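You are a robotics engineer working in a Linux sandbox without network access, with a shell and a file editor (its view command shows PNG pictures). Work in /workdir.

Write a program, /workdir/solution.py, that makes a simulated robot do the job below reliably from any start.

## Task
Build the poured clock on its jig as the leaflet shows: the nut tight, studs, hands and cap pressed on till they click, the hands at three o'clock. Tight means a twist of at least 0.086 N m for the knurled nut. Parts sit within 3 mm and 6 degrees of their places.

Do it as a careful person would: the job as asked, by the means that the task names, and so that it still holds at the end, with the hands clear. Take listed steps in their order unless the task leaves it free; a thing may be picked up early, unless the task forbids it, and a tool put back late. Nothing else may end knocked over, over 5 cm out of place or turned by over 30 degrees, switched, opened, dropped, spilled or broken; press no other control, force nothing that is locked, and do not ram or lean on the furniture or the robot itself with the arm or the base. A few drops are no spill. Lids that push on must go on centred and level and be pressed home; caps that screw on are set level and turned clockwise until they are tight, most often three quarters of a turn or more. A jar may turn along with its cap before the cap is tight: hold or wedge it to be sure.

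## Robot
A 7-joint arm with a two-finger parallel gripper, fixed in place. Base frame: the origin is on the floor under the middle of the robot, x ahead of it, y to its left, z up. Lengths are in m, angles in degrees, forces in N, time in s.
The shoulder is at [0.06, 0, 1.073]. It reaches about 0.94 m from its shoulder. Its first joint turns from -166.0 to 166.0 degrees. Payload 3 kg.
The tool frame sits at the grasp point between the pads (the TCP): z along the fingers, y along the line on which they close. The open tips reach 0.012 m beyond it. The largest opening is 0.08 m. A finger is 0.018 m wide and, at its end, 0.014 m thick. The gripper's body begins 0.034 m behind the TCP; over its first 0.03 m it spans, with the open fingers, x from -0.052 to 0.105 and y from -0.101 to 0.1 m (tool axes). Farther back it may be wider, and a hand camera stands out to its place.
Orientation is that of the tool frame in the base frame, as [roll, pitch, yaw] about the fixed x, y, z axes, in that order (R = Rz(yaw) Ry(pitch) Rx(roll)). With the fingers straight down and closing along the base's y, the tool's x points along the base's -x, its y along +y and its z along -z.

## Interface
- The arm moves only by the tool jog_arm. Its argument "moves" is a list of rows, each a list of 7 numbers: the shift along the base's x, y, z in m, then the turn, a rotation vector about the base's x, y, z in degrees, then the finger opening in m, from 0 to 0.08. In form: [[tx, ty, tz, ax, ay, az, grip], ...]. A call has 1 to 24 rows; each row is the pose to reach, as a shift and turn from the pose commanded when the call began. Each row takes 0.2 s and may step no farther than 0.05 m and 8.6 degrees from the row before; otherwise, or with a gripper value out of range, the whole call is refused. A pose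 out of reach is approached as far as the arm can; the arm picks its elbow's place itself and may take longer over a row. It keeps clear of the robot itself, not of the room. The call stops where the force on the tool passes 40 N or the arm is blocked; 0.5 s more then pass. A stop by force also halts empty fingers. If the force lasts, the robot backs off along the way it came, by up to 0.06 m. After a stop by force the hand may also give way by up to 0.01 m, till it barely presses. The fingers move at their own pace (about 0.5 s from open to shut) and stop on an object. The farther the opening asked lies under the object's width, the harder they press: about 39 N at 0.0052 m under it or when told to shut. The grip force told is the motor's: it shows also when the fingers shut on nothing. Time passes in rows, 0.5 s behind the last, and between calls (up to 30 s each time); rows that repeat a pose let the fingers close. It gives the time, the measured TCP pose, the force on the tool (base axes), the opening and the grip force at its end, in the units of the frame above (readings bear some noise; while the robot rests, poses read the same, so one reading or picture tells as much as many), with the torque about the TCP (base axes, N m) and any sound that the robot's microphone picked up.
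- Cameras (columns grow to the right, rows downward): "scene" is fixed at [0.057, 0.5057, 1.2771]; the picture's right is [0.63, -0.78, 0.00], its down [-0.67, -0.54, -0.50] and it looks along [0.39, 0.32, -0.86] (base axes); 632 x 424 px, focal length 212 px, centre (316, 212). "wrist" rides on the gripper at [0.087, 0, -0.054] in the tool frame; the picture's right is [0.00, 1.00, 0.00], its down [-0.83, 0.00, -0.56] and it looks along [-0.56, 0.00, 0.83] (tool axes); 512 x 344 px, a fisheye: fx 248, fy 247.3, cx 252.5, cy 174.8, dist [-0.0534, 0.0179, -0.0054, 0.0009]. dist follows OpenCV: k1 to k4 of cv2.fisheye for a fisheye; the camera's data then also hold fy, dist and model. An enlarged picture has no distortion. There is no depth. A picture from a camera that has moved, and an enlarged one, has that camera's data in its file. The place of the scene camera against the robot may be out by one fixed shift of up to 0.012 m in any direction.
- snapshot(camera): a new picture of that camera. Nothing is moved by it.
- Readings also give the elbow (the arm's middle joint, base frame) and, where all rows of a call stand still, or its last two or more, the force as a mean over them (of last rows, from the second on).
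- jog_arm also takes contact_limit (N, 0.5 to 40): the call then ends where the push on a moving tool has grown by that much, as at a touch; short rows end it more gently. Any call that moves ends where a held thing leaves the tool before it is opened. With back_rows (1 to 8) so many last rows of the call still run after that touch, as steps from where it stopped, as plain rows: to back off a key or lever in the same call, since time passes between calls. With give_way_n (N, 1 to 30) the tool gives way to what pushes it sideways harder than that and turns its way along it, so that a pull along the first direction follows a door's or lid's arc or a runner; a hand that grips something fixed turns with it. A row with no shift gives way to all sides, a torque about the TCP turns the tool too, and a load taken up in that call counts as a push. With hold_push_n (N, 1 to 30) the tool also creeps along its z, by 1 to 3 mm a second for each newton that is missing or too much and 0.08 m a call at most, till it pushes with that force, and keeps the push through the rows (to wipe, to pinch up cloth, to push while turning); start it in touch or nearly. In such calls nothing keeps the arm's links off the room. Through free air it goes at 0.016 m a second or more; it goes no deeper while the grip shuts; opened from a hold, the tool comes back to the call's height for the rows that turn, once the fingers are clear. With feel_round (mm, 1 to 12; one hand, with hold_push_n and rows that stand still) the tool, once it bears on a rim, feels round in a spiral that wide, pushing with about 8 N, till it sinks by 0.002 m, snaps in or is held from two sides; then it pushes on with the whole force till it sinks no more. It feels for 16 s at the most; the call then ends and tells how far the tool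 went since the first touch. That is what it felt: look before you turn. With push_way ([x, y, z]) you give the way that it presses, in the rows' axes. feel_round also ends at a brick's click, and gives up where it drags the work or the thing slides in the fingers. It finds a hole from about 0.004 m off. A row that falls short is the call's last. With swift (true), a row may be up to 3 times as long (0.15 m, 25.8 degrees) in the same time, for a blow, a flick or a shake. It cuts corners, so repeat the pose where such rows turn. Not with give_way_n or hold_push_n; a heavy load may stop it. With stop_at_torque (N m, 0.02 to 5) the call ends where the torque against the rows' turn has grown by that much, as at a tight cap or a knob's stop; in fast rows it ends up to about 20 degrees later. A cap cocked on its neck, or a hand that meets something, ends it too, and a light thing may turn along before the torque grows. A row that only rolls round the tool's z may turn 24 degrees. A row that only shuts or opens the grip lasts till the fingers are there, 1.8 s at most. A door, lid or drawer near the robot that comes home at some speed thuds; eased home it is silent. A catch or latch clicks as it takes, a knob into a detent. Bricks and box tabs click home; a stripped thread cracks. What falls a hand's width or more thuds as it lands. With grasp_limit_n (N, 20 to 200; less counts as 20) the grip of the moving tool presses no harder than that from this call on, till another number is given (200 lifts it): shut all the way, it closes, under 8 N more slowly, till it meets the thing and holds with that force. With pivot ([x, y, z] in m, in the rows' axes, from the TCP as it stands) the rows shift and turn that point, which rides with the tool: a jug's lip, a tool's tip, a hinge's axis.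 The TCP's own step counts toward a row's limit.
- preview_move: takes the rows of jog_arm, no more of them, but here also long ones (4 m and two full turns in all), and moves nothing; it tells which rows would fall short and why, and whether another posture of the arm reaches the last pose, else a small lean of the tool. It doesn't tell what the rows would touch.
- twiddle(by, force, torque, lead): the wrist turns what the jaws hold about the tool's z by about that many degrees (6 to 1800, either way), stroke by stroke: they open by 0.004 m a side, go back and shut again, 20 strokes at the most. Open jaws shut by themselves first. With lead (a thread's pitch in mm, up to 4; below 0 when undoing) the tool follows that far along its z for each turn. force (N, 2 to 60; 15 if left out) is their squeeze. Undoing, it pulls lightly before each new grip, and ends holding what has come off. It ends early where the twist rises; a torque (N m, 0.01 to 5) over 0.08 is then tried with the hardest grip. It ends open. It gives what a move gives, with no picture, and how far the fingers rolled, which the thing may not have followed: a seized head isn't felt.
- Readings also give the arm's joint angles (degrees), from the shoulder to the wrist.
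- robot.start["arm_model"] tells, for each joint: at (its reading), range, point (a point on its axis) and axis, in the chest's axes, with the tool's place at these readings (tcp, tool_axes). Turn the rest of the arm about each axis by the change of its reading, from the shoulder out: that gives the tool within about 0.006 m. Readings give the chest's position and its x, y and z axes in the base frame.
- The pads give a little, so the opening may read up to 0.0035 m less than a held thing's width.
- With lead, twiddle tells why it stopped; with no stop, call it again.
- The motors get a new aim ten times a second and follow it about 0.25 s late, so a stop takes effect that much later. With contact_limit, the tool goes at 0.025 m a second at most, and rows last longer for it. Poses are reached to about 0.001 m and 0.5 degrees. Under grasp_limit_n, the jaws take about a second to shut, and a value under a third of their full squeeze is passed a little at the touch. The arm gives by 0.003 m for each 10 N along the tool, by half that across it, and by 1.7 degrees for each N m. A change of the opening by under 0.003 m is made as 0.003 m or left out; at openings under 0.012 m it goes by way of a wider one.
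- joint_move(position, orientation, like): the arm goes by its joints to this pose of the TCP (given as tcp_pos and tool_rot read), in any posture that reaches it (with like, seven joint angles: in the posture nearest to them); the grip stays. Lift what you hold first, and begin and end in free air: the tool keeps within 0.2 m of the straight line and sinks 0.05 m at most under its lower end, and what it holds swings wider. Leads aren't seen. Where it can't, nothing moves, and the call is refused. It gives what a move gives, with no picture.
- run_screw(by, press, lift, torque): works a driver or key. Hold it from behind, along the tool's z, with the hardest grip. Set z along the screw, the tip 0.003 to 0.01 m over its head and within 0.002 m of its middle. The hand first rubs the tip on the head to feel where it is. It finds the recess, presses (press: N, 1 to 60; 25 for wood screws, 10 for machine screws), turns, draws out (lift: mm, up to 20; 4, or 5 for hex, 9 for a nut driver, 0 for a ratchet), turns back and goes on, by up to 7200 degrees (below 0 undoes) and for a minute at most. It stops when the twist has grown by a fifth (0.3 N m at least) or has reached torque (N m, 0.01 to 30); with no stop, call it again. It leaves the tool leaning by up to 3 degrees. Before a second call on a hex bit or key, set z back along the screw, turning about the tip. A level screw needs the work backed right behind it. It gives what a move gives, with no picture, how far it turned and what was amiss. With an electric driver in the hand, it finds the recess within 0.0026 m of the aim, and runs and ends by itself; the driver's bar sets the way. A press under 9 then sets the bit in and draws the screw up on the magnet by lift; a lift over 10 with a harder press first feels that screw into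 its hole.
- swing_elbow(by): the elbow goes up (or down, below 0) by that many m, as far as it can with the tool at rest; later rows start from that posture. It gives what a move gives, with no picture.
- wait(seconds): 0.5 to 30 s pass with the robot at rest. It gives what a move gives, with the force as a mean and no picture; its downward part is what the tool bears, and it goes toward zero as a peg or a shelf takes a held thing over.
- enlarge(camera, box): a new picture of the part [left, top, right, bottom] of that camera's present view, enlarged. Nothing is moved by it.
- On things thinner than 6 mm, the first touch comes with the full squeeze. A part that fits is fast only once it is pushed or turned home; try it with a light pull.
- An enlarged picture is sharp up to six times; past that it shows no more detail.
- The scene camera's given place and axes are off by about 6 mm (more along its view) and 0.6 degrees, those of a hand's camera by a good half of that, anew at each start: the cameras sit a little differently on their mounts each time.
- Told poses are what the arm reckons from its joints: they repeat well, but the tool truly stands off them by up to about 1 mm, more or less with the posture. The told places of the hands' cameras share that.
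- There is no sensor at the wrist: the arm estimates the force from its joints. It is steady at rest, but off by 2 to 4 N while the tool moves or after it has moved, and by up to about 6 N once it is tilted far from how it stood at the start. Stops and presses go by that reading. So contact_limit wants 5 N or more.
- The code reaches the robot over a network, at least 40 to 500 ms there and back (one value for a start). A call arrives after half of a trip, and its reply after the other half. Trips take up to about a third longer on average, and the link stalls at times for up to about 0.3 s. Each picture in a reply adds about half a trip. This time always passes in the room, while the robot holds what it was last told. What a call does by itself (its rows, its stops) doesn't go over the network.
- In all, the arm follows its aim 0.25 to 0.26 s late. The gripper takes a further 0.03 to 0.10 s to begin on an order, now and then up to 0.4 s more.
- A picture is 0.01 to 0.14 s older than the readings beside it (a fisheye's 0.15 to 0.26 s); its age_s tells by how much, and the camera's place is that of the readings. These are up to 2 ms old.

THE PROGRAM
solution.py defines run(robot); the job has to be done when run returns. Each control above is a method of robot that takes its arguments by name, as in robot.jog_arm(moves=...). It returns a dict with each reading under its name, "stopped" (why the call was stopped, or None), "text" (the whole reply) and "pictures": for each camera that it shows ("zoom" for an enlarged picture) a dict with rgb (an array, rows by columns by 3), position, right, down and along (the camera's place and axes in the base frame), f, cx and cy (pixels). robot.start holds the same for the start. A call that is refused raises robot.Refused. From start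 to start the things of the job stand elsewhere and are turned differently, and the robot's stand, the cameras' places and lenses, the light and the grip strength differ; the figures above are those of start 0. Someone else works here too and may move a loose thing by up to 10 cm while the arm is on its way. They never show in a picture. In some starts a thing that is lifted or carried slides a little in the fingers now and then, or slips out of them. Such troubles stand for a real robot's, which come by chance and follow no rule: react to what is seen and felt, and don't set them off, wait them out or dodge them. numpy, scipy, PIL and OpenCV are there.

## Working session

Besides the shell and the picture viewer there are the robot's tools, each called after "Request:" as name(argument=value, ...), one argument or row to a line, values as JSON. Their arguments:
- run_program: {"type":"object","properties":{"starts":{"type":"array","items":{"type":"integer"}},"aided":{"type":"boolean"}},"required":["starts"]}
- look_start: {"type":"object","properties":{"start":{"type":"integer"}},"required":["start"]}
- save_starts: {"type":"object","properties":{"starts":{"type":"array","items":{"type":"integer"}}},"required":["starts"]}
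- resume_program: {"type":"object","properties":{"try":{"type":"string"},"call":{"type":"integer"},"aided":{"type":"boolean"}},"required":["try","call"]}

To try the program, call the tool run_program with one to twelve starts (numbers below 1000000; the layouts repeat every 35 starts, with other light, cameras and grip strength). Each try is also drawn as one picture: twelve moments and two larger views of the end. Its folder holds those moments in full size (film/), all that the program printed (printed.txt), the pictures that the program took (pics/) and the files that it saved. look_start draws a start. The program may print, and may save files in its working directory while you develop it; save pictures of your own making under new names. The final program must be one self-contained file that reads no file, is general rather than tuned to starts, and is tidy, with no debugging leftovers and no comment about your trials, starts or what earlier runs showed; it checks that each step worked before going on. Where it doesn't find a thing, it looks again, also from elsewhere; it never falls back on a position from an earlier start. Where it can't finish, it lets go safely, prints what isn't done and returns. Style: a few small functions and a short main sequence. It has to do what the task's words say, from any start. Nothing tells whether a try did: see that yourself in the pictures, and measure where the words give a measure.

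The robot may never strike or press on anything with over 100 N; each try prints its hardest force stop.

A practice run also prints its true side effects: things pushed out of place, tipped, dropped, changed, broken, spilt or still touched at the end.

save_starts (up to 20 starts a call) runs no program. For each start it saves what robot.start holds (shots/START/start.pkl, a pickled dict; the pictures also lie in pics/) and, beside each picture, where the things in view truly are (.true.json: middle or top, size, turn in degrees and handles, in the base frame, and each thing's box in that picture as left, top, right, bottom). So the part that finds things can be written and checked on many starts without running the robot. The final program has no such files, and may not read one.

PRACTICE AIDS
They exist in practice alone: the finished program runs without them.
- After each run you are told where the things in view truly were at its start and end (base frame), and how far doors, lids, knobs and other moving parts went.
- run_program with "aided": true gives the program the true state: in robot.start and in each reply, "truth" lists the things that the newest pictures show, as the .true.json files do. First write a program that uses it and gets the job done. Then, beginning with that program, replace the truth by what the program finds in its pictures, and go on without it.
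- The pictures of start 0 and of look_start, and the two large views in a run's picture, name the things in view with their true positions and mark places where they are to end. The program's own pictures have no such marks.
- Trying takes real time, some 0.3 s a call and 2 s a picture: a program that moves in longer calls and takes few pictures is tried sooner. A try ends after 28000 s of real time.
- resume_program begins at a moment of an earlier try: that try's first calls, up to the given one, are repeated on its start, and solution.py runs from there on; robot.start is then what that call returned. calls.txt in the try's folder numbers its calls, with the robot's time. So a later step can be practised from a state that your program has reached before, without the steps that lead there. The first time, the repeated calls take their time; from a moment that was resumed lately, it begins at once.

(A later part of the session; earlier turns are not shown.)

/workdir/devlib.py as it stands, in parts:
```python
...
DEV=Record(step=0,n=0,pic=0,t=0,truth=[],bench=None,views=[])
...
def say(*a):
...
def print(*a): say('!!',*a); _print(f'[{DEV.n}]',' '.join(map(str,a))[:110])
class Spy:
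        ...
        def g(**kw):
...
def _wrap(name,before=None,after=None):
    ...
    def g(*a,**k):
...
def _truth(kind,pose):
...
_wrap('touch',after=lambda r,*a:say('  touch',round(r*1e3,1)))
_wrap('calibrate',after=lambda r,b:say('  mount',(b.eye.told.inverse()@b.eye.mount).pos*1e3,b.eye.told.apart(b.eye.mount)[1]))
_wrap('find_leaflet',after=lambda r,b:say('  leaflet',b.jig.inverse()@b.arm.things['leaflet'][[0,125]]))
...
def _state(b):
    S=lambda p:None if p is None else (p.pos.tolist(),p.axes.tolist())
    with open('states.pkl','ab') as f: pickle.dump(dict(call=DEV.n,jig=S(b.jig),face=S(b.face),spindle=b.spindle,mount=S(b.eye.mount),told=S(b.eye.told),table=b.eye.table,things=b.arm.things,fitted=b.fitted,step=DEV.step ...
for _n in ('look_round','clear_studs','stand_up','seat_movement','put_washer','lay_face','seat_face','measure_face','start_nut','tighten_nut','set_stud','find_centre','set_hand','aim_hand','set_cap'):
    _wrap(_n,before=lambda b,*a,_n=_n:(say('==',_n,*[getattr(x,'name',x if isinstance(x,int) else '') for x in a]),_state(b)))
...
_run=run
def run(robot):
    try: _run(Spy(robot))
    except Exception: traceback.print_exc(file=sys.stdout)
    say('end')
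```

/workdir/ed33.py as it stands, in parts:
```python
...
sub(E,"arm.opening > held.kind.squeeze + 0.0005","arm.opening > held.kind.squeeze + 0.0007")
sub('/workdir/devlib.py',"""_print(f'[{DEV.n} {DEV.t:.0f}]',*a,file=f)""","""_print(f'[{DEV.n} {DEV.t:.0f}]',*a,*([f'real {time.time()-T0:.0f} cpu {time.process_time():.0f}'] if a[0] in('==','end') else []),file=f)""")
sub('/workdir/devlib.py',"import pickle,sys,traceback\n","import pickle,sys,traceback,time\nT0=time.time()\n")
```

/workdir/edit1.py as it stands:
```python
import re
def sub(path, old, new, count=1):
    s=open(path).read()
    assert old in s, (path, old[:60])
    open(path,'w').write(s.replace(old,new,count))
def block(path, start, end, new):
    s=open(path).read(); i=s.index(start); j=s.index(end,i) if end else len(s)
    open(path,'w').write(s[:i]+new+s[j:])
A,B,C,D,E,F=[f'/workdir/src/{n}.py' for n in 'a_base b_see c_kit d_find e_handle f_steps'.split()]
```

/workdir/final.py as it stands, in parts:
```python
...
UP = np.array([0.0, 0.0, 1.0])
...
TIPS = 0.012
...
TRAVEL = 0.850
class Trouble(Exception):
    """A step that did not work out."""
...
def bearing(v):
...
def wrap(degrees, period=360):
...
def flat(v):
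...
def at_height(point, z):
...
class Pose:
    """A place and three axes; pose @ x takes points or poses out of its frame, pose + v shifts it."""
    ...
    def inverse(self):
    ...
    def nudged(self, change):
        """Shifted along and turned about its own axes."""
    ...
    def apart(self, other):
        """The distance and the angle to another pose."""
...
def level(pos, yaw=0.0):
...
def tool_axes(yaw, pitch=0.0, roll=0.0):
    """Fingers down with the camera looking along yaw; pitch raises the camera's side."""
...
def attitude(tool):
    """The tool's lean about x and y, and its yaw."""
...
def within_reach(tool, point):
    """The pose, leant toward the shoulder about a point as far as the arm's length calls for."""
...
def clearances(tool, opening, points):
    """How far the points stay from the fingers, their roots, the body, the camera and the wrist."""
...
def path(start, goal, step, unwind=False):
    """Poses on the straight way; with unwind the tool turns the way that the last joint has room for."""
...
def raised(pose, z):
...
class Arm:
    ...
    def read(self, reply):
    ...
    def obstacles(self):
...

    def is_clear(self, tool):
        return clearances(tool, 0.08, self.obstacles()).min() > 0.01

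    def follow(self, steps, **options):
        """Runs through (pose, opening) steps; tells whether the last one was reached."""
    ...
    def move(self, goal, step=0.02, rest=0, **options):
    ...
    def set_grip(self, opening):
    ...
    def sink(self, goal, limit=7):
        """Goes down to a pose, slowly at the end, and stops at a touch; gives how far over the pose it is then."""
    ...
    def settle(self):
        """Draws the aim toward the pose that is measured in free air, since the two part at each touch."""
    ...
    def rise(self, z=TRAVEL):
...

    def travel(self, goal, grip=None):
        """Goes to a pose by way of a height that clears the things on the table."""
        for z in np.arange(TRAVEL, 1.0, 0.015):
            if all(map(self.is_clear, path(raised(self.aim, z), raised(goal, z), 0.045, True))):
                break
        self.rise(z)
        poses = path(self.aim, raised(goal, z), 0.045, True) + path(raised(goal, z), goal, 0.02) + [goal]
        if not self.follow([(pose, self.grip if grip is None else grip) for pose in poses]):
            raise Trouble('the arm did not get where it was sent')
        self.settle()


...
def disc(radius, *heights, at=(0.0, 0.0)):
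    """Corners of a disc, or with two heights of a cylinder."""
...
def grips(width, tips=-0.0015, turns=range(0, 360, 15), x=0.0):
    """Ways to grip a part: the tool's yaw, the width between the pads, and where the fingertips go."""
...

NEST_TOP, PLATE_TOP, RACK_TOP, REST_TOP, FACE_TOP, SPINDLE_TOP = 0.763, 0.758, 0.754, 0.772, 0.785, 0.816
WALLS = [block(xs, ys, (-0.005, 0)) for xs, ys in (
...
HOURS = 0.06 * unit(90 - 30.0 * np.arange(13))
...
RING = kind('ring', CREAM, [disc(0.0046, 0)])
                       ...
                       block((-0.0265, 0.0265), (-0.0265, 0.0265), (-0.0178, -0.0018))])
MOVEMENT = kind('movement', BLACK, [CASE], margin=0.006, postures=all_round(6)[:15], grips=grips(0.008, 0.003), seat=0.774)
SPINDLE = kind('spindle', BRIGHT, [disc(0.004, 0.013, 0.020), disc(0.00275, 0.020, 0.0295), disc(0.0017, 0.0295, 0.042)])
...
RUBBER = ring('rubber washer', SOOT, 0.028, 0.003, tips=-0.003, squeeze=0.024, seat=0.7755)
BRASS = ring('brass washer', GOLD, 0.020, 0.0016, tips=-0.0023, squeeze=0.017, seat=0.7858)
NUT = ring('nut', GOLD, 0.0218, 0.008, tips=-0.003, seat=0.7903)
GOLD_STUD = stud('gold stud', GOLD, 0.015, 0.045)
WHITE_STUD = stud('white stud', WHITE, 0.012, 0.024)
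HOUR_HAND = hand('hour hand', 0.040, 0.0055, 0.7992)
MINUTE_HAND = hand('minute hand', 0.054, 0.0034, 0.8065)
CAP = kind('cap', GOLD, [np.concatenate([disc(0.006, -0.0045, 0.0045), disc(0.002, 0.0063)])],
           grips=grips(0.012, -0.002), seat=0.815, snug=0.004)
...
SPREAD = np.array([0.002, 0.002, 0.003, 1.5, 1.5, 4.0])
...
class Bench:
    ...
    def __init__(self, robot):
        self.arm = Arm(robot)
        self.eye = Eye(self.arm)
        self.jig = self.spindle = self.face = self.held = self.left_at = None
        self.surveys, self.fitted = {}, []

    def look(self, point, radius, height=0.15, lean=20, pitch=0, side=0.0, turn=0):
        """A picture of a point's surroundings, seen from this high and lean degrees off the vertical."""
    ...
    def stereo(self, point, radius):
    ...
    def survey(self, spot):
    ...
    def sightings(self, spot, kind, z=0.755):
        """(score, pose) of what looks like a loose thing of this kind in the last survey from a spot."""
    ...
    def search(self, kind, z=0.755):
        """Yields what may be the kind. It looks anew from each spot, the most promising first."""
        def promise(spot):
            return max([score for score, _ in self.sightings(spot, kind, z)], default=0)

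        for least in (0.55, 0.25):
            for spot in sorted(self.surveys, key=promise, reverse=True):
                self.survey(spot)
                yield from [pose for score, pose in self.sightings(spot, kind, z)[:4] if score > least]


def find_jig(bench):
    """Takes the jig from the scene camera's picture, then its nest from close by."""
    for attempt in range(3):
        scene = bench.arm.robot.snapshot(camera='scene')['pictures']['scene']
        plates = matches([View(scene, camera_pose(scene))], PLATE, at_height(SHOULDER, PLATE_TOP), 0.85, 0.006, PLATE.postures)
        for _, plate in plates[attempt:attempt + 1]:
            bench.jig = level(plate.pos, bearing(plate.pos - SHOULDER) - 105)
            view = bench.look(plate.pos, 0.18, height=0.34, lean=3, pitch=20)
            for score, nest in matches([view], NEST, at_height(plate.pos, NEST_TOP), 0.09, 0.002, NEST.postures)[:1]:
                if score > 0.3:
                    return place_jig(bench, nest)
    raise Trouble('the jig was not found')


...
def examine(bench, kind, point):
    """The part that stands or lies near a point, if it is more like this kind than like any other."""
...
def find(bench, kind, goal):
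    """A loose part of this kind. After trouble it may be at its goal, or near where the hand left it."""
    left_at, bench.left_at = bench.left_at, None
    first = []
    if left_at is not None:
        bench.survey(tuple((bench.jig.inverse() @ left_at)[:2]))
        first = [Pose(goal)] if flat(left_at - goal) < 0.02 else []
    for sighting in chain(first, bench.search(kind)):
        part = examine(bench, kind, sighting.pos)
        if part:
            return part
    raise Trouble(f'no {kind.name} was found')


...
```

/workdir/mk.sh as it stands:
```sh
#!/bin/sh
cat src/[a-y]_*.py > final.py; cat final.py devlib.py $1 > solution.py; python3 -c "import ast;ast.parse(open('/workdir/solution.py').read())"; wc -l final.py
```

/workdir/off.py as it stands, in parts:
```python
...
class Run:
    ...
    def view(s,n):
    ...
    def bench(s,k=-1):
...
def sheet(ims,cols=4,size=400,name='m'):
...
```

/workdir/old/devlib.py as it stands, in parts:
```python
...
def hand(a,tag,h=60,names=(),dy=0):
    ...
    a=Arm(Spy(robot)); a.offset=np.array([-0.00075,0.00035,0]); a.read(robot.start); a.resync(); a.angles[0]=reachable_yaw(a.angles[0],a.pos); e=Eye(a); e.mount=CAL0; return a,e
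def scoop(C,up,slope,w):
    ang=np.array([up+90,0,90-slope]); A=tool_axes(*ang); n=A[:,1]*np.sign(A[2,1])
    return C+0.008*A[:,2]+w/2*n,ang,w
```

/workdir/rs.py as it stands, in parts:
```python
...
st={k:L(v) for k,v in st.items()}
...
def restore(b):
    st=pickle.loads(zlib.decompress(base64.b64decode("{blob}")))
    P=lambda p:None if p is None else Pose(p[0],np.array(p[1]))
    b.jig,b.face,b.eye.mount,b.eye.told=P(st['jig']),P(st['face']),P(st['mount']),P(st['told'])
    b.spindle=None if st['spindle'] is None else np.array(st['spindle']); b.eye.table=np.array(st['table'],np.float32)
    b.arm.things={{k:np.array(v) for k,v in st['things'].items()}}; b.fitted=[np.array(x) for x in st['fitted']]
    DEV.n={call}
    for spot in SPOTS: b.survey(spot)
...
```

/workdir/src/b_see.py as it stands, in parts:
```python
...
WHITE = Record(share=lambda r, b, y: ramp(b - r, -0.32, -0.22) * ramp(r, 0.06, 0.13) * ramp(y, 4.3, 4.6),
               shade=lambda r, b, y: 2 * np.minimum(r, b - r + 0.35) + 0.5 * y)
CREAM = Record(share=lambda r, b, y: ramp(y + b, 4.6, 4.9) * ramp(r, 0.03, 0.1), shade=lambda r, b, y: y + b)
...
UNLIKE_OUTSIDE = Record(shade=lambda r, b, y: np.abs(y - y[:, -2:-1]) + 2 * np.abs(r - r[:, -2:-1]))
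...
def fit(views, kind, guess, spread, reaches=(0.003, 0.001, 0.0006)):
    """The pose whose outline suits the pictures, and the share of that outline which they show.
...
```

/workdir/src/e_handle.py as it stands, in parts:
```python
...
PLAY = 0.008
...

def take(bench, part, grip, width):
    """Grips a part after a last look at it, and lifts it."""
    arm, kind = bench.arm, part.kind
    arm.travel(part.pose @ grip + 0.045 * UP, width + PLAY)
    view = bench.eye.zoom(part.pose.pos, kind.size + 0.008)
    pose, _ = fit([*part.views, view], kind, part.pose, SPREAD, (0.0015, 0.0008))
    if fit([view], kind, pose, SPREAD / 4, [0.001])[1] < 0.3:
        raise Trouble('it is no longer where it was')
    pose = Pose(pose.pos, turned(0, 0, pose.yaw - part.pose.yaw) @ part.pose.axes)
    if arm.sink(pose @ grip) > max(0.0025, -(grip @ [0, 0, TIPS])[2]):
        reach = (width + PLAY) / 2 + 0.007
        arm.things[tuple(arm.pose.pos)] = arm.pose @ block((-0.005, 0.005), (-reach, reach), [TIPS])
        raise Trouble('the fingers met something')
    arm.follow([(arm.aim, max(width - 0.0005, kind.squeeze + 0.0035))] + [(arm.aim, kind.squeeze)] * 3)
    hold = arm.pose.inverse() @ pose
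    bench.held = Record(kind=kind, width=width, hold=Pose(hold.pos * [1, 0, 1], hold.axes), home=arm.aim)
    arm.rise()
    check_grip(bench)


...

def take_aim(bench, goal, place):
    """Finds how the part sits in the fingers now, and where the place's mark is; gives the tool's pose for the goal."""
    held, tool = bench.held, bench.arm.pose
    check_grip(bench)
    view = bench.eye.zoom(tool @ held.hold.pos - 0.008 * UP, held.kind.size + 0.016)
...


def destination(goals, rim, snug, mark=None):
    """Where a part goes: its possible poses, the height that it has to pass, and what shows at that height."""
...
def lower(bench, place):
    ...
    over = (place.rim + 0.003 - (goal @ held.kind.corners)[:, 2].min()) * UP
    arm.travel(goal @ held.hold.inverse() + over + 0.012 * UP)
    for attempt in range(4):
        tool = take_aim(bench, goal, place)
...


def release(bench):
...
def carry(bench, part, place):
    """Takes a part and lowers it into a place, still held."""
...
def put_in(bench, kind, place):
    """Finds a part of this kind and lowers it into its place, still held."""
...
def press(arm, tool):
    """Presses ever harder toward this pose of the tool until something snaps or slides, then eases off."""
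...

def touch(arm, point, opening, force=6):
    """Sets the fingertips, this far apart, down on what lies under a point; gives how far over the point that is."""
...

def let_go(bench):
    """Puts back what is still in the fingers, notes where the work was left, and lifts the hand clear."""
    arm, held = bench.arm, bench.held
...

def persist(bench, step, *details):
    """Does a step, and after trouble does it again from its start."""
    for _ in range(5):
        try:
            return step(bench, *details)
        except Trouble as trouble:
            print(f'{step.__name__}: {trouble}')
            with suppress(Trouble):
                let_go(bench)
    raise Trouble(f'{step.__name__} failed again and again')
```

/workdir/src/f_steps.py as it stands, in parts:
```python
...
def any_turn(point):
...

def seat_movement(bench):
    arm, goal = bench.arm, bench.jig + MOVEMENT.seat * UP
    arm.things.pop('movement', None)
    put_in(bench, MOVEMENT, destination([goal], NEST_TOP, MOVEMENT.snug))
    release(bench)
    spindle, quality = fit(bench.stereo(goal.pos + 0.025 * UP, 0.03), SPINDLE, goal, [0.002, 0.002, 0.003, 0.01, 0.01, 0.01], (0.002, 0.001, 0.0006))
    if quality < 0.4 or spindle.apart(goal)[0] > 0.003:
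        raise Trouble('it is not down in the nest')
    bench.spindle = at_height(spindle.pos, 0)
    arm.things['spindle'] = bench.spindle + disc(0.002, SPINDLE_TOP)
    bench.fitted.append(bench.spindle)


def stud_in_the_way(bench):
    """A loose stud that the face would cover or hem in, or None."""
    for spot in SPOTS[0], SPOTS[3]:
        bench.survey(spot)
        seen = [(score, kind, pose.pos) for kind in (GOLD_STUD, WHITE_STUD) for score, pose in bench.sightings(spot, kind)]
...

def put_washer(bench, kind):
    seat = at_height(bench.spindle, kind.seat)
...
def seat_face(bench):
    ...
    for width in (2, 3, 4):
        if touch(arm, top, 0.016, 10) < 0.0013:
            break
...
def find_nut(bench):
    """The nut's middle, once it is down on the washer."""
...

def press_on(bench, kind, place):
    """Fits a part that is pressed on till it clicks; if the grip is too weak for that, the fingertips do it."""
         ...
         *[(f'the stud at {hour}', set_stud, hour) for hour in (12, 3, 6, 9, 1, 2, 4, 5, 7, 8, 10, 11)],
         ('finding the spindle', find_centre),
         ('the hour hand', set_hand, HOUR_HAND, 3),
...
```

```bash
cd /workdir && cat > t2.py <<'EOF'
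exec(open('/workdir/off.py').read())
ims=[]
for run in ['031_start9','031_start3']+[f'032_start{s}' for s in (0,1,2,4,6,7,8,13,17,10)]:
    R=Run(run)
    for f in R.fits:
        if f['who']=='take_aim' and f['kind'] in('minute hand',):
            v=R.view(f['views'][0]); g=Pose(*f['guess']); out=[]
            for name,col in (('W',WHITE),('U',UNLIKE_OUTSIDE),('C',CREAM),('R',Record(shade=lambda r,b,y:3*r+0.3*y))):
                k=Record(**{**vars(MINUTE_HAND),'colour':col})
                rs=[fit([v],k,g.nudged([0,0,0,0,0,t]),[0.0006,0.0006,0.002,1.5,1.5,3]) for t in range(-30,31,6)]
                o=sorted(rs,key=lambda r:-r[1]); best=o[0]; other=[r for r in o if abs(wrap(r[0].yaw-best[0].yaw))>4][0]
                out.append(f'{name} {wrap(best[0].yaw-g.yaw):5.1f} q {best[1]:.2f}/{other[1]:.2f}')
            print(run,' | '.join(out))
            im=v.picture['rgb'][:,:,::-1]; h,w=im.shape[:2]; ims.append(np.clip(im[int(h*.5):int(h*.9),int(w*.32):int(w*.72)]*1.3,0,255).astype(np.uint8))
sheet(ims,6,260)
EOF
python3 t2.py
```

```text
031_start9 W   8.0 q 0.47/0.47 | U   0.3 q 0.80/0.60 | C  -0.0 q 0.68/0.54 | R   0.3 q 0.42/0.35
031_start3 W  -1.0 q 0.52/0.39 | U  -0.3 q 0.80/0.67 | C  -0.7 q 0.58/0.45 | R  -0.1 q 0.44/0.27
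032_start0 W  -0.8 q 0.47/0.46 | U   0.4 q 0.73/0.65 | C  -0.9 q 0.62/0.56 | R   7.2 q 0.51/0.51
032_start1 W   0.5 q 0.66/0.52 | U   0.3 q 0.87/0.70 | C   0.6 q 0.70/0.59 | R  -6.2 q 0.40/0.40
032_start2 W   0.5 q 0.40/0.38 | U  -0.2 q 0.76/0.67 | C   0.5 q 0.46/0.37 | R  -6.6 q 0.39/0.31
032_start4 W   0.4 q 0.60/0.37 | U   0.4 q 0.80/0.61 | C   0.5 q 0.67/0.49 | R   1.3 q 0.59/0.46
032_start6 W   1.2 q 0.61/0.59 | U   0.7 q 0.85/0.73 | C   1.1 q 0.63/0.56 | R   0.5 q 0.44/0.40
032_start7 W -16.4 q 0.47/0.46 | U -17.2 q 0.62/0.61 | C -14.1 q 0.55/0.49 | R -14.1 q 0.42/0.40
032_start8 W   0.7 q 0.56/0.40 | U   0.4 q 0.81/0.62 | C   0.5 q 0.69/0.49 | R   0.6 q 0.47/0.31
032_start13 W   6.2 q 0.42/0.40 | U  19.8 q 0.65/0.62 | C  -7.8 q 0.48/0.47 | R   7.0 q 0.39/0.35
032_start17 W  -0.2 q 0.58/0.47 | U   0.0 q 0.81/0.68 | C  -0.2 q 0.69/0.50 | R   0.6 q 0.40/0.36
032_start10 W   0.6 q 0.54/0.50 | U   0.8 q 0.83/0.66 | C   0.6 q 0.63/0.54 | R   0.4 q 0.47/0.29
```

View /workdir/pics/m.png

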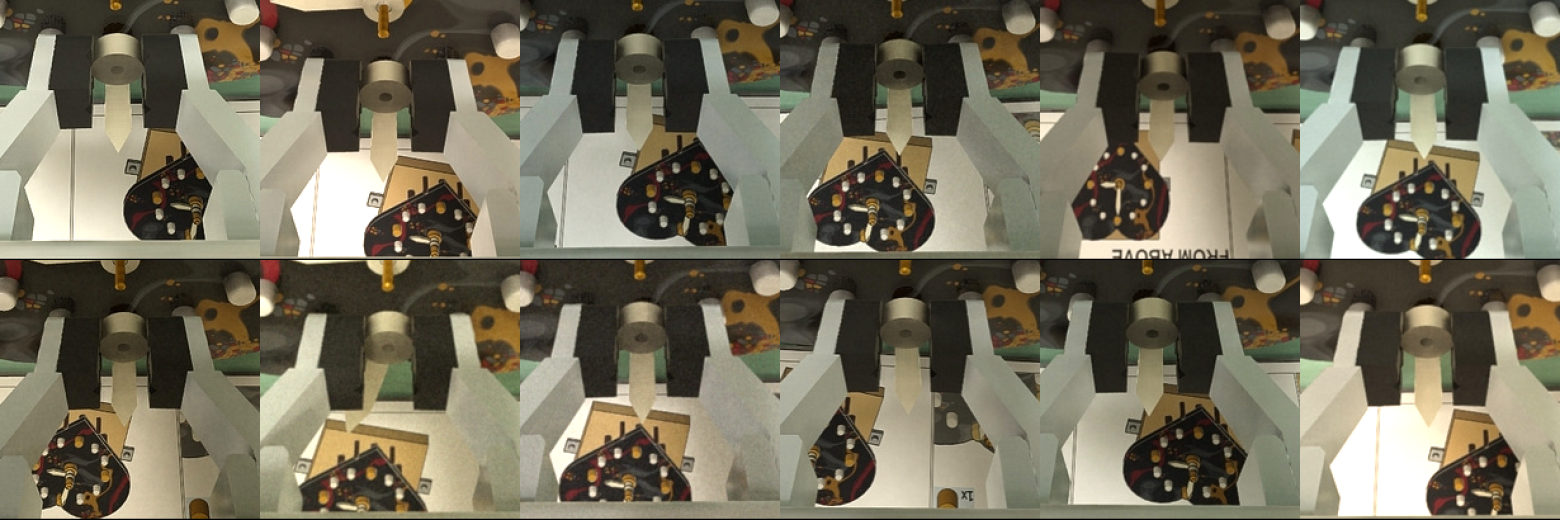

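```bash
cd /workdir && for r in 031_start9 031_start3 032_start{0,1,2,4,6,7,8,13,14,17,10,11}; do echo "$r touches: $(grep '\]   touch' runs/$r/log.txt | sed 's/.*touch //' | head -5 | tr '\n' ' ') | face yaw $(grep 'fit ring_pose' runs/$r/log.txt | tail -2 | sed 's/.* yaw \([-0-9.]*\) tilt [0-9.]* q.*/\1/' | tr '\n' ' ') jig $(grep 'fit measure_jig' runs/$r/log.txt | sed 's/.* yaw \([-0-9.]*\) .*/\1/') | nut $(grep 'fit find_nut' runs/$r/log.txt | sed 's/.* 0\.\(7[0-9]*\) *\] yaw.* q \([0-9.]*\) .*/\1:\2/' | tr '\n' ' ') cap $(grep 'fit set_cap' runs/$r/log.txt | sed 's/.* 0\.\(8[0-9]*\) *\] yaw.* q \([0-9.]*\) .*/\1:\2/')"; done; grep -h "since the first touch" -B3 runs/032_start{6,17,10}/log.txt | grep "take_aim\|since" | sed 's/moved.*//; s/F \[[^]]*\]//' | cut -c1-210 | head -50
```

```text
031_start9 touches: 0.3 0.2 0.4  | face yaw -45.3 -47.8  jig -45.0 | nut 7907:0.85 7905:0.83  cap 8163:0.99
031_start3 touches: 1.0 1.1 1.2 2.9 2.8  | face yaw -91.4 -92.8  jig -90.0 | nut 7902:0.75 7908:0.83  cap 8151:0.99
032_start0 touches: -0.1 -0.6 -0.2  | face yaw -46.0 -47.2  jig -45.1 | nut 791:0.83 7909:0.81  cap 8154:0.99
032_start1 touches: 0.5 0.1 0.4 2.0 2.1  | face yaw -46.0 -47.5  jig -45.1 | nut 7907:0.85 7905:0.84  cap 815:0.99
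032_start2 touches: 0.7 0.4 0.7 2.3 0.5  | face yaw -90.6 -91.5  jig -90.0 | nut 7905:0.81 7904:0.79  cap 8155:0.99
032_start4 touches: 0.1 -0.2 -0.0 1.8  | face yaw -45.2 -47.6  jig -45.1 | nut 791:0.82 7902:0.80  cap 8154:0.99
032_start6 touches: 0.1 -0.2 0.2  | face yaw -90.2 -91.7  jig -89.9 | nut 7907:0.85 7915:0.88  cap 8158:0.99
032_start7 touches: 0.0 -0.4 -0.4  | face yaw -89.6 -92.3  jig -89.9 | nut 7902:0.82 7907:0.84  cap 
032_start8 touches: 0.3 -0.1 0.2 2.1  | face yaw -135.2 -137.0  jig -135.0 | nut 7908:0.81 7906:0.79  cap 8155:0.98
032_start13 touches: 0.6 0.4 0.4  | face yaw -45.7 -45.3  jig -45.0 | nut 7902:0.74 7906:0.78  cap 8151:0.99
032_start14 touches: -0.1 -0.6  | face yaw -45.2 -46.2  jig -45.2 | nut  cap 
032_start17 touches: 0.3 -0.1 0.3 0.5  | face yaw -45.4 -46.7  jig -45.0 | nut 7913:0.84 7909:0.85  cap 8158:0.99
032_start10 touches: -1.2 -1.5 -1.1  | face yaw -90.6 -92.3  jig -89.8 | nut 7908:0.85 7907:0.85  cap 8157:0.98
032_start11 touches: 0.3 -0.1 0.1  | face yaw -44.8 -46.5  jig -45.1 | nut 7907:0.86  cap 
[48 75]   fit take_aim movement [22] [0.6348 0.2002 0.7964] yaw -90.2 tilt 0.3 q 0.72 
[51 96]    # jog_arm [0.636, 0.2, 0.7931]  w 0.0067  {'the tool went since the first touch': [0.0002, -0.0002, -0.0016]}
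[54 99]   fit take_aim movement [23] [0.6344 0.2003 0.7942] yaw -90.5 tilt 1.3 q 0.71 
[57 120]    # jog_arm [0.6346, 0.1995, 0.7929]  w 0.007  {'the tool went since the first touch': [-0.0024, -0.0007, -0.0013]}
[60 123]   fit take_aim movement [24] [0.6331 0.1982 0.7954] yaw -90.5 tilt 1.9 q 0.73 
[63 143]    # jog_arm [0.6342, 0.2002, 0.7894]  w 0.0067 stopped in row 3: it sank and bears again, or is held from two sides;  {'the tool went since the first touch': [-0.0023, 0.0008, -0.0051]}
[557 1185]   fit take_aim hour hand [156] [0.6338 0.1998 0.8342] yaw -91.8 tilt 1.2 q 0.95 
[560 1196]    # jog_arm [0.6341, 0.2001, 0.8105]  w 0.0127 stopped in row 3: it sank and bears again, or is held from two sides;  {'the tool went since the first touch': [-0.0012, -0.0003, -0.0048]}
[584 1241]   fit take_aim minute hand [163] [0.6339 0.2002 0.8348] yaw -0.5 tilt 0.2 q 0.58 
[587 1247]    # jog_arm [0.6352, 0.1999, 0.8171]  w 0.0127 stopped in row 3: it sank and bears again, or is held from two sides;  {'the tool went since the first touch': [-0.0001, -0.0001, -0.0109]}
[48 68]   fit take_aim movement [22] [0.2717 0.6965 0.7952] yaw -45.1 tilt 0.4 q 0.76 
[51 78]    # jog_arm [0.2719, 0.6974, 0.7904]  w 0.007 stopped in row 3: it sank and bears again, or is held from two sides;  {'the tool went since the first touch': [-0.0007, 0.0001, -0.0046]}
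[160 256]   fit take_aim gold stud(90) [60] [0.417  0.5362 0.7812] yaw -134.0 tilt 72.4 q 0.86 
[163 277]    # jog_arm [0.4167, 0.5305, 0.7688]  w 0.0136  {'the tool went since the first touch': [0.0019, -0.0024, -0.0007]}
[532 1048]   fit take_aim white stud(90) [150] [0.4446 0.5104 0.7805] yaw -132.0 tilt 73.1 q 0.63 
[535 1069]    # jog_arm [0.4365, 0.5059, 0.769]  w 0.0108  {'the tool went since the first touch': [-0.0029, 0.0002, 0.0]}
[754 1454]   fit take_aim hour hand [213] [0.2721 0.6961 0.8345] yaw -46.3 tilt 1.3 q 0.91 
[757 1464]    # jog_arm [0.2716, 0.6955, 0.8103]  w 0.0128 stopped in row 3: it sank and bears again, or is held from two sides;  {'the tool went since the first touch': [-0.0005, -0.0014, 0.0002]}
[781 1506]   fit take_aim minute hand [220] [0.2721 0.6965 0.8343] yaw 42.9 tilt 0.5 q 0.46 
[784 1512]    # jog_arm [0.2732, 0.6965, 0.8158]  w 0.0132 stopped in row 3: it sank and bears again, or is held from two sides;  {'the tool went since the first touch': [0.001, 0.0004, -0.0113]}
[49 74]   fit take_aim movement [22] [0.7351 0.2004 0.7958] yaw -89.6 tilt 0.6 q 0.78 
[52 88]    # jog_arm [0.7333, 0.1996, 0.7902]  w 0.007 stopped in row 3: it sank and bears again, or is held from two sides;  {'the tool went since the first touch': [-0.0014, -0.0013, -0.0047]}
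[479 944]   fit take_aim white stud(90) [132] [0.7051 0.038  0.7807] yaw -174.8 tilt 73.2 q 0.63 
[482 964]    # jog_arm [0.6991, 0.0372, 0.7679]  w 0.0107  {'the tool went since the first touch': [0.0004, -0.0008, -0.0064]}
[562 1104]   fit take_aim hour hand [153] [0.7341 0.2011 0.8339] yaw -92.2 tilt 0.9 q 0.93 
[565 1114]    # jog_arm [0.7337, 0.2001, 0.8101]  w 0.013 stopped in row 3: it sank and bears again, or is held from two sides;  {'the tool went since the first touch': [-0.0012, -0.0008, -0.0046]}
[589 1157]   fit take_aim minute hand [160] [0.7338 0.2007 0.8343] yaw -1.4 tilt 0.2 q 0.49 
[592 1162]    # jog_arm [0.734, 0.2004, 0.8162]  w 0.013 stopped in row 3: it sank and bears again, or is held from two sides;  {'the tool went since the first touch': [-0.0003, 0.0, -0.0108]}
```

```bash
cd /workdir && for r in 031_start9 031_start3 032_start{0,1,2,4,6,7,8,13,14,17,10,11}; do echo "$r $(sed -n '/== seat_movement/,/== clear/p' runs/$r/log.txt | grep 'fit take movement \[[0-9]*,\|take_aim\|lowered\|fit seat\|touch' | sed 's/.*fit take movement.* \(0\.7[0-9]*\) *\] yaw \([-0-9.]*\).*|.*yaw \([-0-9.]*\) tilt.*/pick z \1 yaw \2 true \3;/; s/.*take_aim.*yaw \([-0-9.]*\) tilt \([0-9.]*\) q.*moved \(.*\]\) \([0-9.]*\).*/aim \3 \4;/; s/.*tool-goal \(\[[^]]*\]\).*/low \1;/; s/.*fit seat.*moved \(.*\]\) .*/spindle \1/; s/.*jog_arm \[.*, \(0.7[0-9]*\)\] F.*since.*/feel \1;/; s/.*jog_arm \[.*, \(0.7[0-9]*\)\] F.*/t \1;/' | tr -s ' ' | tr '\n' ' ')"; done
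```

```text
031_start9 pick z 0.7574 yaw 146.0 true 146.0; aim [-0. -0.1 0.4] 0.2 | true [ 7.5 6.7 10.9] ; low [-0.3097 0.3365 1.6831]; spindle [-0.8 0.1 0.6] 
031_start3 pick z 0.7572 yaw 11.2 true 11.0; aim [ 0.3 0. -0.2] 0.4 | true [ 8.8 -1.4 12. ] ; t 0.7941; feel 0.7908; low [0.2 0.2 1.2832]; spindle [ 0.2 -0.7 -1.5] 
032_start0 pick z 0.7578 yaw 120.4 true 120.0; aim [ 0.4 -0.1 -0.1] 0.2 | true [ 6. 7.2 12. ] ; t 0.7949; feel 0.7896; low [0. 0. 0.9611]; spindle [ 0.5 -0.3 0.3] 
032_start1 pick z 0.757 yaw -102.8 true -103.0; aim [-0.1 -0.1 0.7] 0.4 | true [ 7.8 6.4 11.8] ; low [0.3679 0.6835 1.4783]; spindle [-0. 0.1 0.5] 
032_start2 pick z 0.7571 yaw -143.8 true -144.0; aim [-0.3 0.2 0.1] 0.5 | true [10. -1.2 11. ] ; low [0.3138 0.451 1.239 ]; spindle [ 0.5 0.1 -0.3] 
032_start4 pick z 0.7575 yaw -97.4 true -97.0; aim [ 0. 0.4 -0.1] 0.3 | true [ 7.4 7. 11.3] ; t 0.7905; low [0.0461 0.5231 1.3603]; spindle [ 0.1 -0.5 0.2] 
032_start6 pick z 0.7573 yaw 146.3 true 146.0; aim [-0.3 -0.1 0.5] 0.2 | true [10.2 -0.2 11.6] ; t 0.7949; feel 0.7931; t 0.7943; aim [ 0.2 -0.1 0.1] 1.9 | true [10.6 -0.3 11.8] ; t 0.7946; feel 0.7929; t 0.7935; aim [ 0.2 -0.1 0.3] 1.6 | true [10.9 -0.2 11.6] ; t 0.7948; feel 0.7894; low [ 0.5 -0.2 1.3198]; spindle [-0.2 0. 0.1] 
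032_start7 pick z 0.7576 yaw 95.3 true 95.0; aim [ 0.2 -0.1 -0.4] 0.5 | true [ 9.1 1.1 11.6] ; t 0.7944; feel 0.791; low [0.3 0.1 0.8699]; spindle [-0.2 -0.7 -0.6] 
032_start8 pick z 0.7571 yaw -157.3 true -158.0; aim [ 0.2 -0.1 0.5] 0.1 | true [ 6.2 -6.8 11.9] ; low [ 0.2395 -0.1892 1.3299]; spindle [-0.1 -0.2 -0.5] 
032_start13 pick z 0.7574 yaw -84.0 true -84.0; aim [-0.1 -0.2 0. ] 0.2 | true [ 6.9 6.9 11.3] ; low [-0.3103 0.3613 1.4178]; spindle [-0. 0.2 -0.5] 
032_start14 pick z 0.7573 yaw 75.6 true 76.0; aim [ 0.8 0.8 -0.7] 0.6 | true [ 5.6 6.2 12.5] ; t 0.7946; feel 0.7903; low [0. 0.6 0.2727]; spindle [0.2 0.8 0.1] 
032_start17 pick z 0.7575 yaw -135.0 true -135.0; aim [-0.2 -0.1 -0.1] 0.4 | true [ 8.3 6.5 11.8] ; t 0.7948; feel 0.7904; t 0.7902; low [ 0.1 -0.1 1.2861]; spindle [ 0.2 0.8 -0.2] 
032_start10 pick z 0.7575 yaw 74.1 true 74.0; aim [ 0.8 -0.4 0. ] 0.5 | true [ 9.9 0.6 11.2] ; t 0.7953; feel 0.7902; low [0.1 0.3 1.2006]; spindle [-0.6 -0.9 0.4] 
032_start11 pick z 0.7574 yaw 75.7 true 76.0; aim [ 0.2 -0.1 -0.2] 0.2 | true [ 6.8 7.4 12.2] ; low [-0.0143 0.7315 1.1346]; spindle [-0.4 0.3 0.3] 
```

```bash
cd /workdir && cp -r src old/src_032 && cat > ed34.py <<'EOF'
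from edit1 import *
# --- base
sub(A,'''    def is_clear(self, tool):
        return clearances(tool, 0.08, self.obstacles()).min() > 0.01
''','''    def is_clear(self, tool, opening=0.08):
        return clearances(tool, opening, self.obstacles()).min() > 0.01
''')
block(A,"    def travel(self","",'''    def go(self, poses, grip):
        if not self.follow([(pose, grip) for pose in poses + poses[-1:]]):
            raise Trouble('the arm did not get where it was sent')
        self.settle()

    def travel(self, goal, grip=None):
        """Takes the empty hand to a pose by way of a height that clears the things on the table."""
        for z in np.arange(TRAVEL, 1.0, 0.015):
            if all(map(self.is_clear, path(raised(self.aim, z), raised(goal, z), 0.045, True))):
                break
        self.rise(z)
        self.go(path(self.aim, raised(goal, z), 0.045, True) + path(raised(goal, z), goal, 0.02), grip or self.grip)
''')
# --- kit
sub(C,"NEST_TOP, PLATE_TOP, RACK_TOP, REST_TOP, FACE_TOP, SPINDLE_TOP = 0.763, 0.758, 0.754, 0.772, 0.785, 0.816",
"""RACK_TOP, PLATE_TOP, NEST_TOP, REST_TOP = 0.754, 0.758, 0.763, 0.772
CASE_TOP, FACE_TOP, SPINDLE_TOP = 0.774, 0.785, 0.816""")
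sub(C,"grips=grips(0.008, 0.003), seat=0.774)","grips=grips(0.008, 0.003), seat=0.7754)")
sub(C,"squeeze=0.017, seat=0.7858","squeeze=0.0165, seat=0.7858")
sub(C,"HOUR_HAND = hand(","""WHITE_STUDS = kind('studs', WHITE, [WHITE_STUD.solids[0] + HOURS[hour] for hour in range(12) if hour % 3])
HOUR_HAND = hand(""")
# --- find
sub(D,"        self.surveys, self.fitted = {}, []\n","        self.surveys, self.fitted, self.sag = {}, [], 0.0\n")
block(D,"        for least in (0.55, 0.25):","def find_jig",'''        tried = []
        for least in (0.55, 0.25):
            for spot in sorted(self.surveys, key=promise, reverse=True):
                with suppress(Trouble):
                    self.survey(spot)
                for score, pose in self.sightings(spot, kind, z)[:4]:
                    if score > least and all(flat(pose.pos - place) > 0.008 for place in tried):
                        tried.append(pose.pos)
                        yield pose


''')
sub(D,'''        part = examine(bench, kind, sighting.pos)
        if part:
            return part
    raise''','''        with suppress(Trouble):
            part = examine(bench, kind, sighting.pos)
            if part:
                return part
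    raise''')
# --- handle
sub(E,"def take(bench, part, grip, width):",'''def safe_height(bench, tool):
    """The least height at which the tool in this pose, and the held part, clear what stands on the table."""
    points, kind, part = bench.arm.obstacles(), bench.held.kind, tool @ bench.held.hold
    under = points[flat(points - part.pos) < kind.size + 0.015, 2].max(initial=REST_TOP)
    tool += (under + 0.008 - (part @ kind.corners)[:, 2].min()) * UP
    while not bench.arm.is_clear(tool, bench.held.width):
        tool += 0.005 * UP
    return tool.pos[2]


def ferry(bench, goal):
    """Carries the held part gently and no higher than need be, and ends in this pose of the tool."""
    arm = bench.arm
    poses = [arm.aim] + path(arm.aim, goal, 0.015, True)
    rows = np.arange(len(poses))
    ramps = 0.015 * np.maximum(np.abs(rows - rows[:, None]) - 1, 0)
    heights = np.max([safe_height(bench, pose) for pose in poses] - ramps, axis=1)
    poses = [Pose(at_height(pose.pos, z), pose.axes) for pose, z in zip(poses, heights)]
    arm.go(path(arm.aim, poses[0], 0.02) + poses[1:] + path(poses[-1], goal, 0.01), arm.grip)


def take(bench, part, grip, width):''')
block(E,"    arm.rise()\n    check_grip(bench)","def take_aim",'''    arm.rise(safe_height(bench, arm.aim))
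    check_grip(bench)


def is_held(bench):
    arm, width, kind = bench.arm, bench.held.width, bench.held.kind
    least = max(min(width, kind.width) - 0.0045, kind.squeeze + 0.0007)
    return least < arm.opening < width + 0.002 and 'left the tool' not in str(arm.reply['stopped'])


def check_grip(bench):
    if not is_held(bench):
        raise Trouble('it is not in the fingers')


''')
sub(E,"    arm.travel(goal @ held.hold.inverse() + over + 0.012 * UP)\n","    ferry(bench, goal @ held.hold.inverse() + over + 0.012 * UP)\n")
block(E,"def touch(","def persist",'''def touch(bench, point, opening, force=6):
    """Sets the fingertips, this far apart, down on what lies under a point; gives how far over the point that is."""
    arm = bench.arm
    tool = within_reach(Pose(point + (TIPS + bench.sag) * UP, tool_axes(attitude(arm.aim)[2])), point)
    arm.move(raised(arm.aim, tool.pos[2] + 0.014))
    arm.move(raised(tool, arm.aim.pos[2]))
    arm.set_grip(opening)
    arm.sink(tool + -0.004 * UP, force)
    return arm.pose.pos[2] - tool.pos[2]


def let_go(bench):
    """Puts back what is still in the fingers, notes where the work was left, and lifts the hand clear."""
    arm = bench.arm
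    if bench.held and is_held(bench):
        with suppress(Trouble):
            ferry(bench, bench.held.home + 0.02 * UP)
            arm.sink(bench.held.home)
    bench.held, bench.left_at = None, arm.pose.pos
    arm.set_grip(min(max(arm.opening + PLAY, 0.02), 0.08))
    arm.rise()


''')
sub(E,"            with suppress(Trouble):\n                let_go(bench)\n","            let_go(bench)\n")
# --- steps
block(F,"def seat_movement","def stud_in_the_way",'''def seat_movement(bench):
    """Its top then tells by how much the fingertips stand lower here than the arm reckons."""
    arm, top = bench.arm, bench.jig + CASE_TOP * UP
    arm.things.pop('movement', None)
    put_in(bench, MOVEMENT, destination([bench.jig + MOVEMENT.seat * UP], NEST_TOP, MOVEMENT.snug))
    release(bench)
    sag = touch(bench, top.pos, 0.014)
    views = bench.stereo(top.pos + 0.025 * UP, 0.03)
    spindle, quality = fit(views, SPINDLE, top, [0.002, 0.002, 0.003, 0.01, 0.01, 0.01], (0.002, 0.001, 0.0006))
    if quality < 0.4 or spindle.apart(top)[0] > 0.003 or abs(sag) > 0.0025:
        raise Trouble('it is not down in the nest')
    bench.spindle, bench.sag = at_height(spindle.pos, 0), sag
    arm.things['spindle'] = bench.spindle + disc(0.002, SPINDLE_TOP)
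    bench.fitted.append(bench.spindle)


''')
block(F,"def put_washer","def scoop",'''def washer_is_on(bench, kind):
    return abs(touch(bench, at_height(bench.spindle, kind.seat + kind.top), 0.012)) < 0.001


def put_washer(bench, kind):
    """A washer that left the fingers over the spindle may have fallen into its place."""
    if bench.left_at is not None and flat(bench.left_at - bench.spindle) < 0.02 and washer_is_on(bench, kind):
        return
    put_in(bench, kind, destination(any_turn(at_height(bench.spindle, kind.seat + 0.003)), SPINDLE_TOP, kind.snug))
    release(bench)
    if not washer_is_on(bench, kind):
        raise Trouble('it does not lie on its seat')


''')
sub(F,"if touch(arm, top, 0.016, 10) < 0.0013:","if touch(bench, top, 0.016, 10) < 0.001:")
block(F,"def press_on","STEPS = ",'''def press_on(bench, kind, place, part=None):
    """Fits a part that is pressed on till it clicks; if the grip is too weak for that, the fingertips do it."""
    arm, top = bench.arm, place.goals[0].pos + kind.top * UP
    clicked = press(arm, carry(bench, part, place) if part else put_in(bench, kind, place))
    release(bench)
    if not clicked:
        height = touch(bench, top, 0.007 if kind.holes else 0.0)
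        if height > kind.snug or not (press(arm, arm.aim + -height * UP) or touch(bench, top, arm.grip) < 0.0006):
            raise Trouble(f'the {kind.name} does not click')


def set_stud(bench, hour):
    kind = WHITE_STUD if hour % 3 else GOLD_STUD
    seat = bench.face @ HOURS[hour] + kind.seat * UP
    press_on(bench, kind, destination(any_turn(seat), FACE_TOP, kind.snug, RING))
    bench.arm.things[hour] = seat + disc(kind.width / 2, kind.top)[::3]
    bench.fitted.append(seat)


def measure_dial(bench):
    """The work has some play in the jig, so the spindle and the hours are found anew."""
    bench.spindle = at_height(find_nut(bench), 0)
    guess = level(at_height(bench.spindle, WHITE_STUD.seat), bench.face.yaw)
    studs, quality = fit([bench.look(guess.pos, 0.07)], WHITE_STUDS, guess, SPREAD, (0.004, 0.002, 0.001, 0.0006))
    if quality < 0.4:
        raise Trouble('the studs do not show where they should')
    bench.face = level(bench.spindle, studs.yaw)


def on_spindle(bench, kind, goal, turns):
    """The part that sits on the spindle, turned from its goal by one of these angles, or None."""
    views = bench.stereo(goal.pos, kind.size + 0.015)
    fits = [fit(views, kind, goal.nudged([0, 0, z, 0, 0, turn]), SPREAD) for z, turn in product((0, 0.005), turns)]
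    pose, quality = max(fits, key=lambda found: found[1])
    if quality > 0.6 and flat(pose.pos - goal.pos) < 0.003:
        return Record(kind=kind, pose=level(pose.pos, pose.yaw), views=views)


def crown(bench, kind, hour=None):
    """Presses a hand or the cap onto the spindle; one that sits there amiss is pulled off and fitted anew."""
    goal = bench.face @ level(kind.seat * UP, bearing(HOURS[hour or 0]))
    goals, turns = ([goal], range(-40, 41, 8)) if hour else (any_turn(goal.pos), [0])
    amiss = bench.left_at is not None and on_spindle(bench, kind, goal, turns)
    press_on(bench, kind, destination(goals, SPINDLE_TOP, kind.snug), amiss)
    part = on_spindle(bench, kind, goal, turns)
    if not part or part.pose.apart(goal)[0] > 0.003 or part.pose.apart(goal)[1] > 2.5:
        raise Trouble(f'the {kind.name} does not sit as it should')
    bench.face = level(at_height(part.pose.pos, 0), bench.face.yaw)


''')
block(F,"         ('finding the spindle'","def run(",'''         ('finding the spindle', measure_dial),
         ('the hour hand', crown, HOUR_HAND, 3),
         ('the minute hand', crown, MINUTE_HAND, 12),
         ('the cap', crown, CAP)]


''')
sub(E,'''    for _ in range(5):
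        try:
            return step(bench, *details)''','''    bench.left_at = None
    for _ in range(5):
        try:
            return step(bench, *details)''')
L='/workdir/devlib.py'
sub(L,"'find_centre','set_hand','aim_hand','set_cap')","'measure_dial','crown')")
sub(L,"_wrap('calibrate'","""_wrap('on_spindle',after=lambda r,b,k,g,t:say('  on_spindle',k.name,r and ((r.pose.pos-g.pos)*1e3,round(wrap(r.pose.yaw-g.yaw),1),round(fit(r.views,k,r.pose,SPREAD)[1],2),_truth(k,r.pose))))
_wrap('calibrate'""")
sub(L,"fitted=b.fitted,","fitted=b.fitted,sag=b.sag,")
sub('/workdir/rs.py',"    DEV.n={call}","    DEV.n={call}; b.sag=st.get('sag',0.0)")
EOF
python3 ed34.py && ./mk.sh && cat > t3.py <<'EOF'
exec(open('/workdir/off.py').read())
for run in ['031_start9']+[f'032_start{s}' for s in (0,1,2,6,7,8,13,10)]:
    R=Run(run); b=R.bench(-1); ns=[n for n,v in R.raw.items() if v['tag'].startswith('aim_hand')][:4]; cap=[n for n,v in R.raw.items() if v['tag'].startswith('set_cap')][-2:]
    out=[]
    for kind,hour,pair in ((HOUR_HAND,3,ns[:2]),(MINUTE_HAND,12,ns[:2]),(MINUTE_HAND,12,ns[2:]),(CAP,0,ns[2:]),(CAP,0,cap)):
        if not pair: continue
        goal=level(at_height(b.spindle,kind.seat),b.face.yaw+bearing(HOURS[hour])); views=[R.view(n) for n in pair]
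        fits=[fit(views,kind,goal.nudged([0,0,z,0,0,turn]),SPREAD) for z,turn in product((0,0.005),range(-40,41,8) if hour else [0])]
        p,q=max(fits,key=lambda f:f[1]); out.append(f'{kind.name[:4]} q{q:.2f} d{np.round((p.pos-goal.pos)*1e3,1)} {wrap(p.yaw-goal.yaw):.1f}')
    g=level(at_height(b.spindle,WHITE_STUD.seat),b.face.yaw); v=R.view(ns[0]); p,q=fit([v],WHITE_STUDS,g,SPREAD,(0.004,0.002,0.001,0.0006))
    print(run,' | '.join(out),f'studs q{q:.2f} {wrap(p.yaw-g.yaw):.1f}',np.round((p.pos-g.pos)*1e3,1))
EOF
time python3 t3.py | tr -s ' '
```

```text
1265 final.py
031_start9 hour q0.95 d[0.5 0.1 0.4] -0.3 | minu q0.39 d[ 0.5 0. -6.4] -4.9 | minu q0.84 d[ 0.1 -0.1 0.1] -0.5 | cap q0.11 d[1.1 1.1 7. ] 0.0 | cap q0.99 d[0.2 0.2 1.4] 0.0 studs q0.99 1.3 [1.3 0.5 0.8]
032_start0 hour q0.96 d[-0.1 0.6 -0.3] -0.3 | minu q0.41 d[-0.2 0.1 -6. ] 5.9 | minu q0.86 d[ 0.2 0.3 -0.1] 2.0 | cap q0.12 d[0.9 1.3 6.7] -0.0 | cap q0.98 d[0.3 0.2 0.4] 0.1 studs q1.00 1.3 [0.6 0.3 0.6]
032_start1 hour q0.96 d[ 0.2 -1. 0. ] -0.4 | minu q0.32 d[-1.1 -1.2 -2.8] 1.3 | minu q0.90 d[0.3 0.3 0. ] -0.4 | cap q0.15 d[0.9 1.7 6.6] -0.0 | cap q0.99 d[0.5 0.5 0.1] -0.0 studs q1.00 0.8 [ 0.9 -1.2 0.4]
032_start2 hour q0.95 d[ 0.1 -0.3 0.5] 0.1 | minu q0.42 d[-0.1 -0.5 -5.8] 6.3 | minu q0.79 d[ 0. 0. -0.9] -1.0 | cap q0.12 d[ 1.6 -0.1 6.8] 0.0 | cap q0.99 d[-0.8 -0.6 0.5] 0.0 studs q0.97 0.9 [-0. -0.9 0.4]
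032_start6 hour q0.95 d[-0.5 -0.6 -0.5] -0.3 | minu q0.34 d[-0.6 -0.8 -0.6] 24.7 | minu q0.90 d[0.7 0. 0.3] -1.2 | cap q0.12 d[ 1.7 -0.1 6.9] -0.0 | cap q0.99 d[ 0.6 -0.2 0.8] -0.0 studs q0.98 0.8 [ 0. -0.8 0.4]
032_start7 hour q0.89 d[-0. -0.1 0.4] -0.9 | minu q0.43 d[-0.6 -0.5 -5.6] 24.5 | minu q0.74 d[ 0.2 -1. -0.5] -18.6 | cap q0.16 d[ 1.3 -0.3 6.6] 0.0 studs q0.95 1.3 [ 0.5 -0.5 0.5]
032_start8 hour q0.92 d[ 0.9 0.8 -0.4] -0.2 | minu q0.37 d[-1.4 0.8 -2.3] 8.7 | minu q0.83 d[-0. -0. 0.] -1.0 | cap q0.13 d[ 1.6 -0.6 6.6] -0.0 | cap q0.99 d[0. 0.2 0.5] 0.1 studs q0.96 3.0 [0.9 0.2 0.8]
032_start13 hour q0.96 d[ 0.3 0.6 -0.6] 0.5 | minu q0.39 d[ 0.2 0.2 -6.4] -6.5 | minu q0.82 d[0. 0.1 0.3] 0.2 | cap q0.11 d[1. 1. 6.6] -0.0 | cap q1.00 d[0.3 0.6 0.1] 0.1 studs q1.00 -0.7 [0.7 0.4 0.4]
032_start10 hour q0.96 d[-0.5 -0.4 0.2] -0.6 | minu q0.32 d[-1.3 0.2 -2.7] -5.8 | minu q0.80 d[ 0. 0. -0.6] -0.7 | cap q0.12 d[ 1.7 -0.1 6.9] -0.0 | cap q1.00 d[-0.4 0.1 0.7] -0.1 studs q0.96 1.0 [ 0.5 -1. 0.7]
real	0m17.537s
user	0m17.267s
sys	0m0.337s
```

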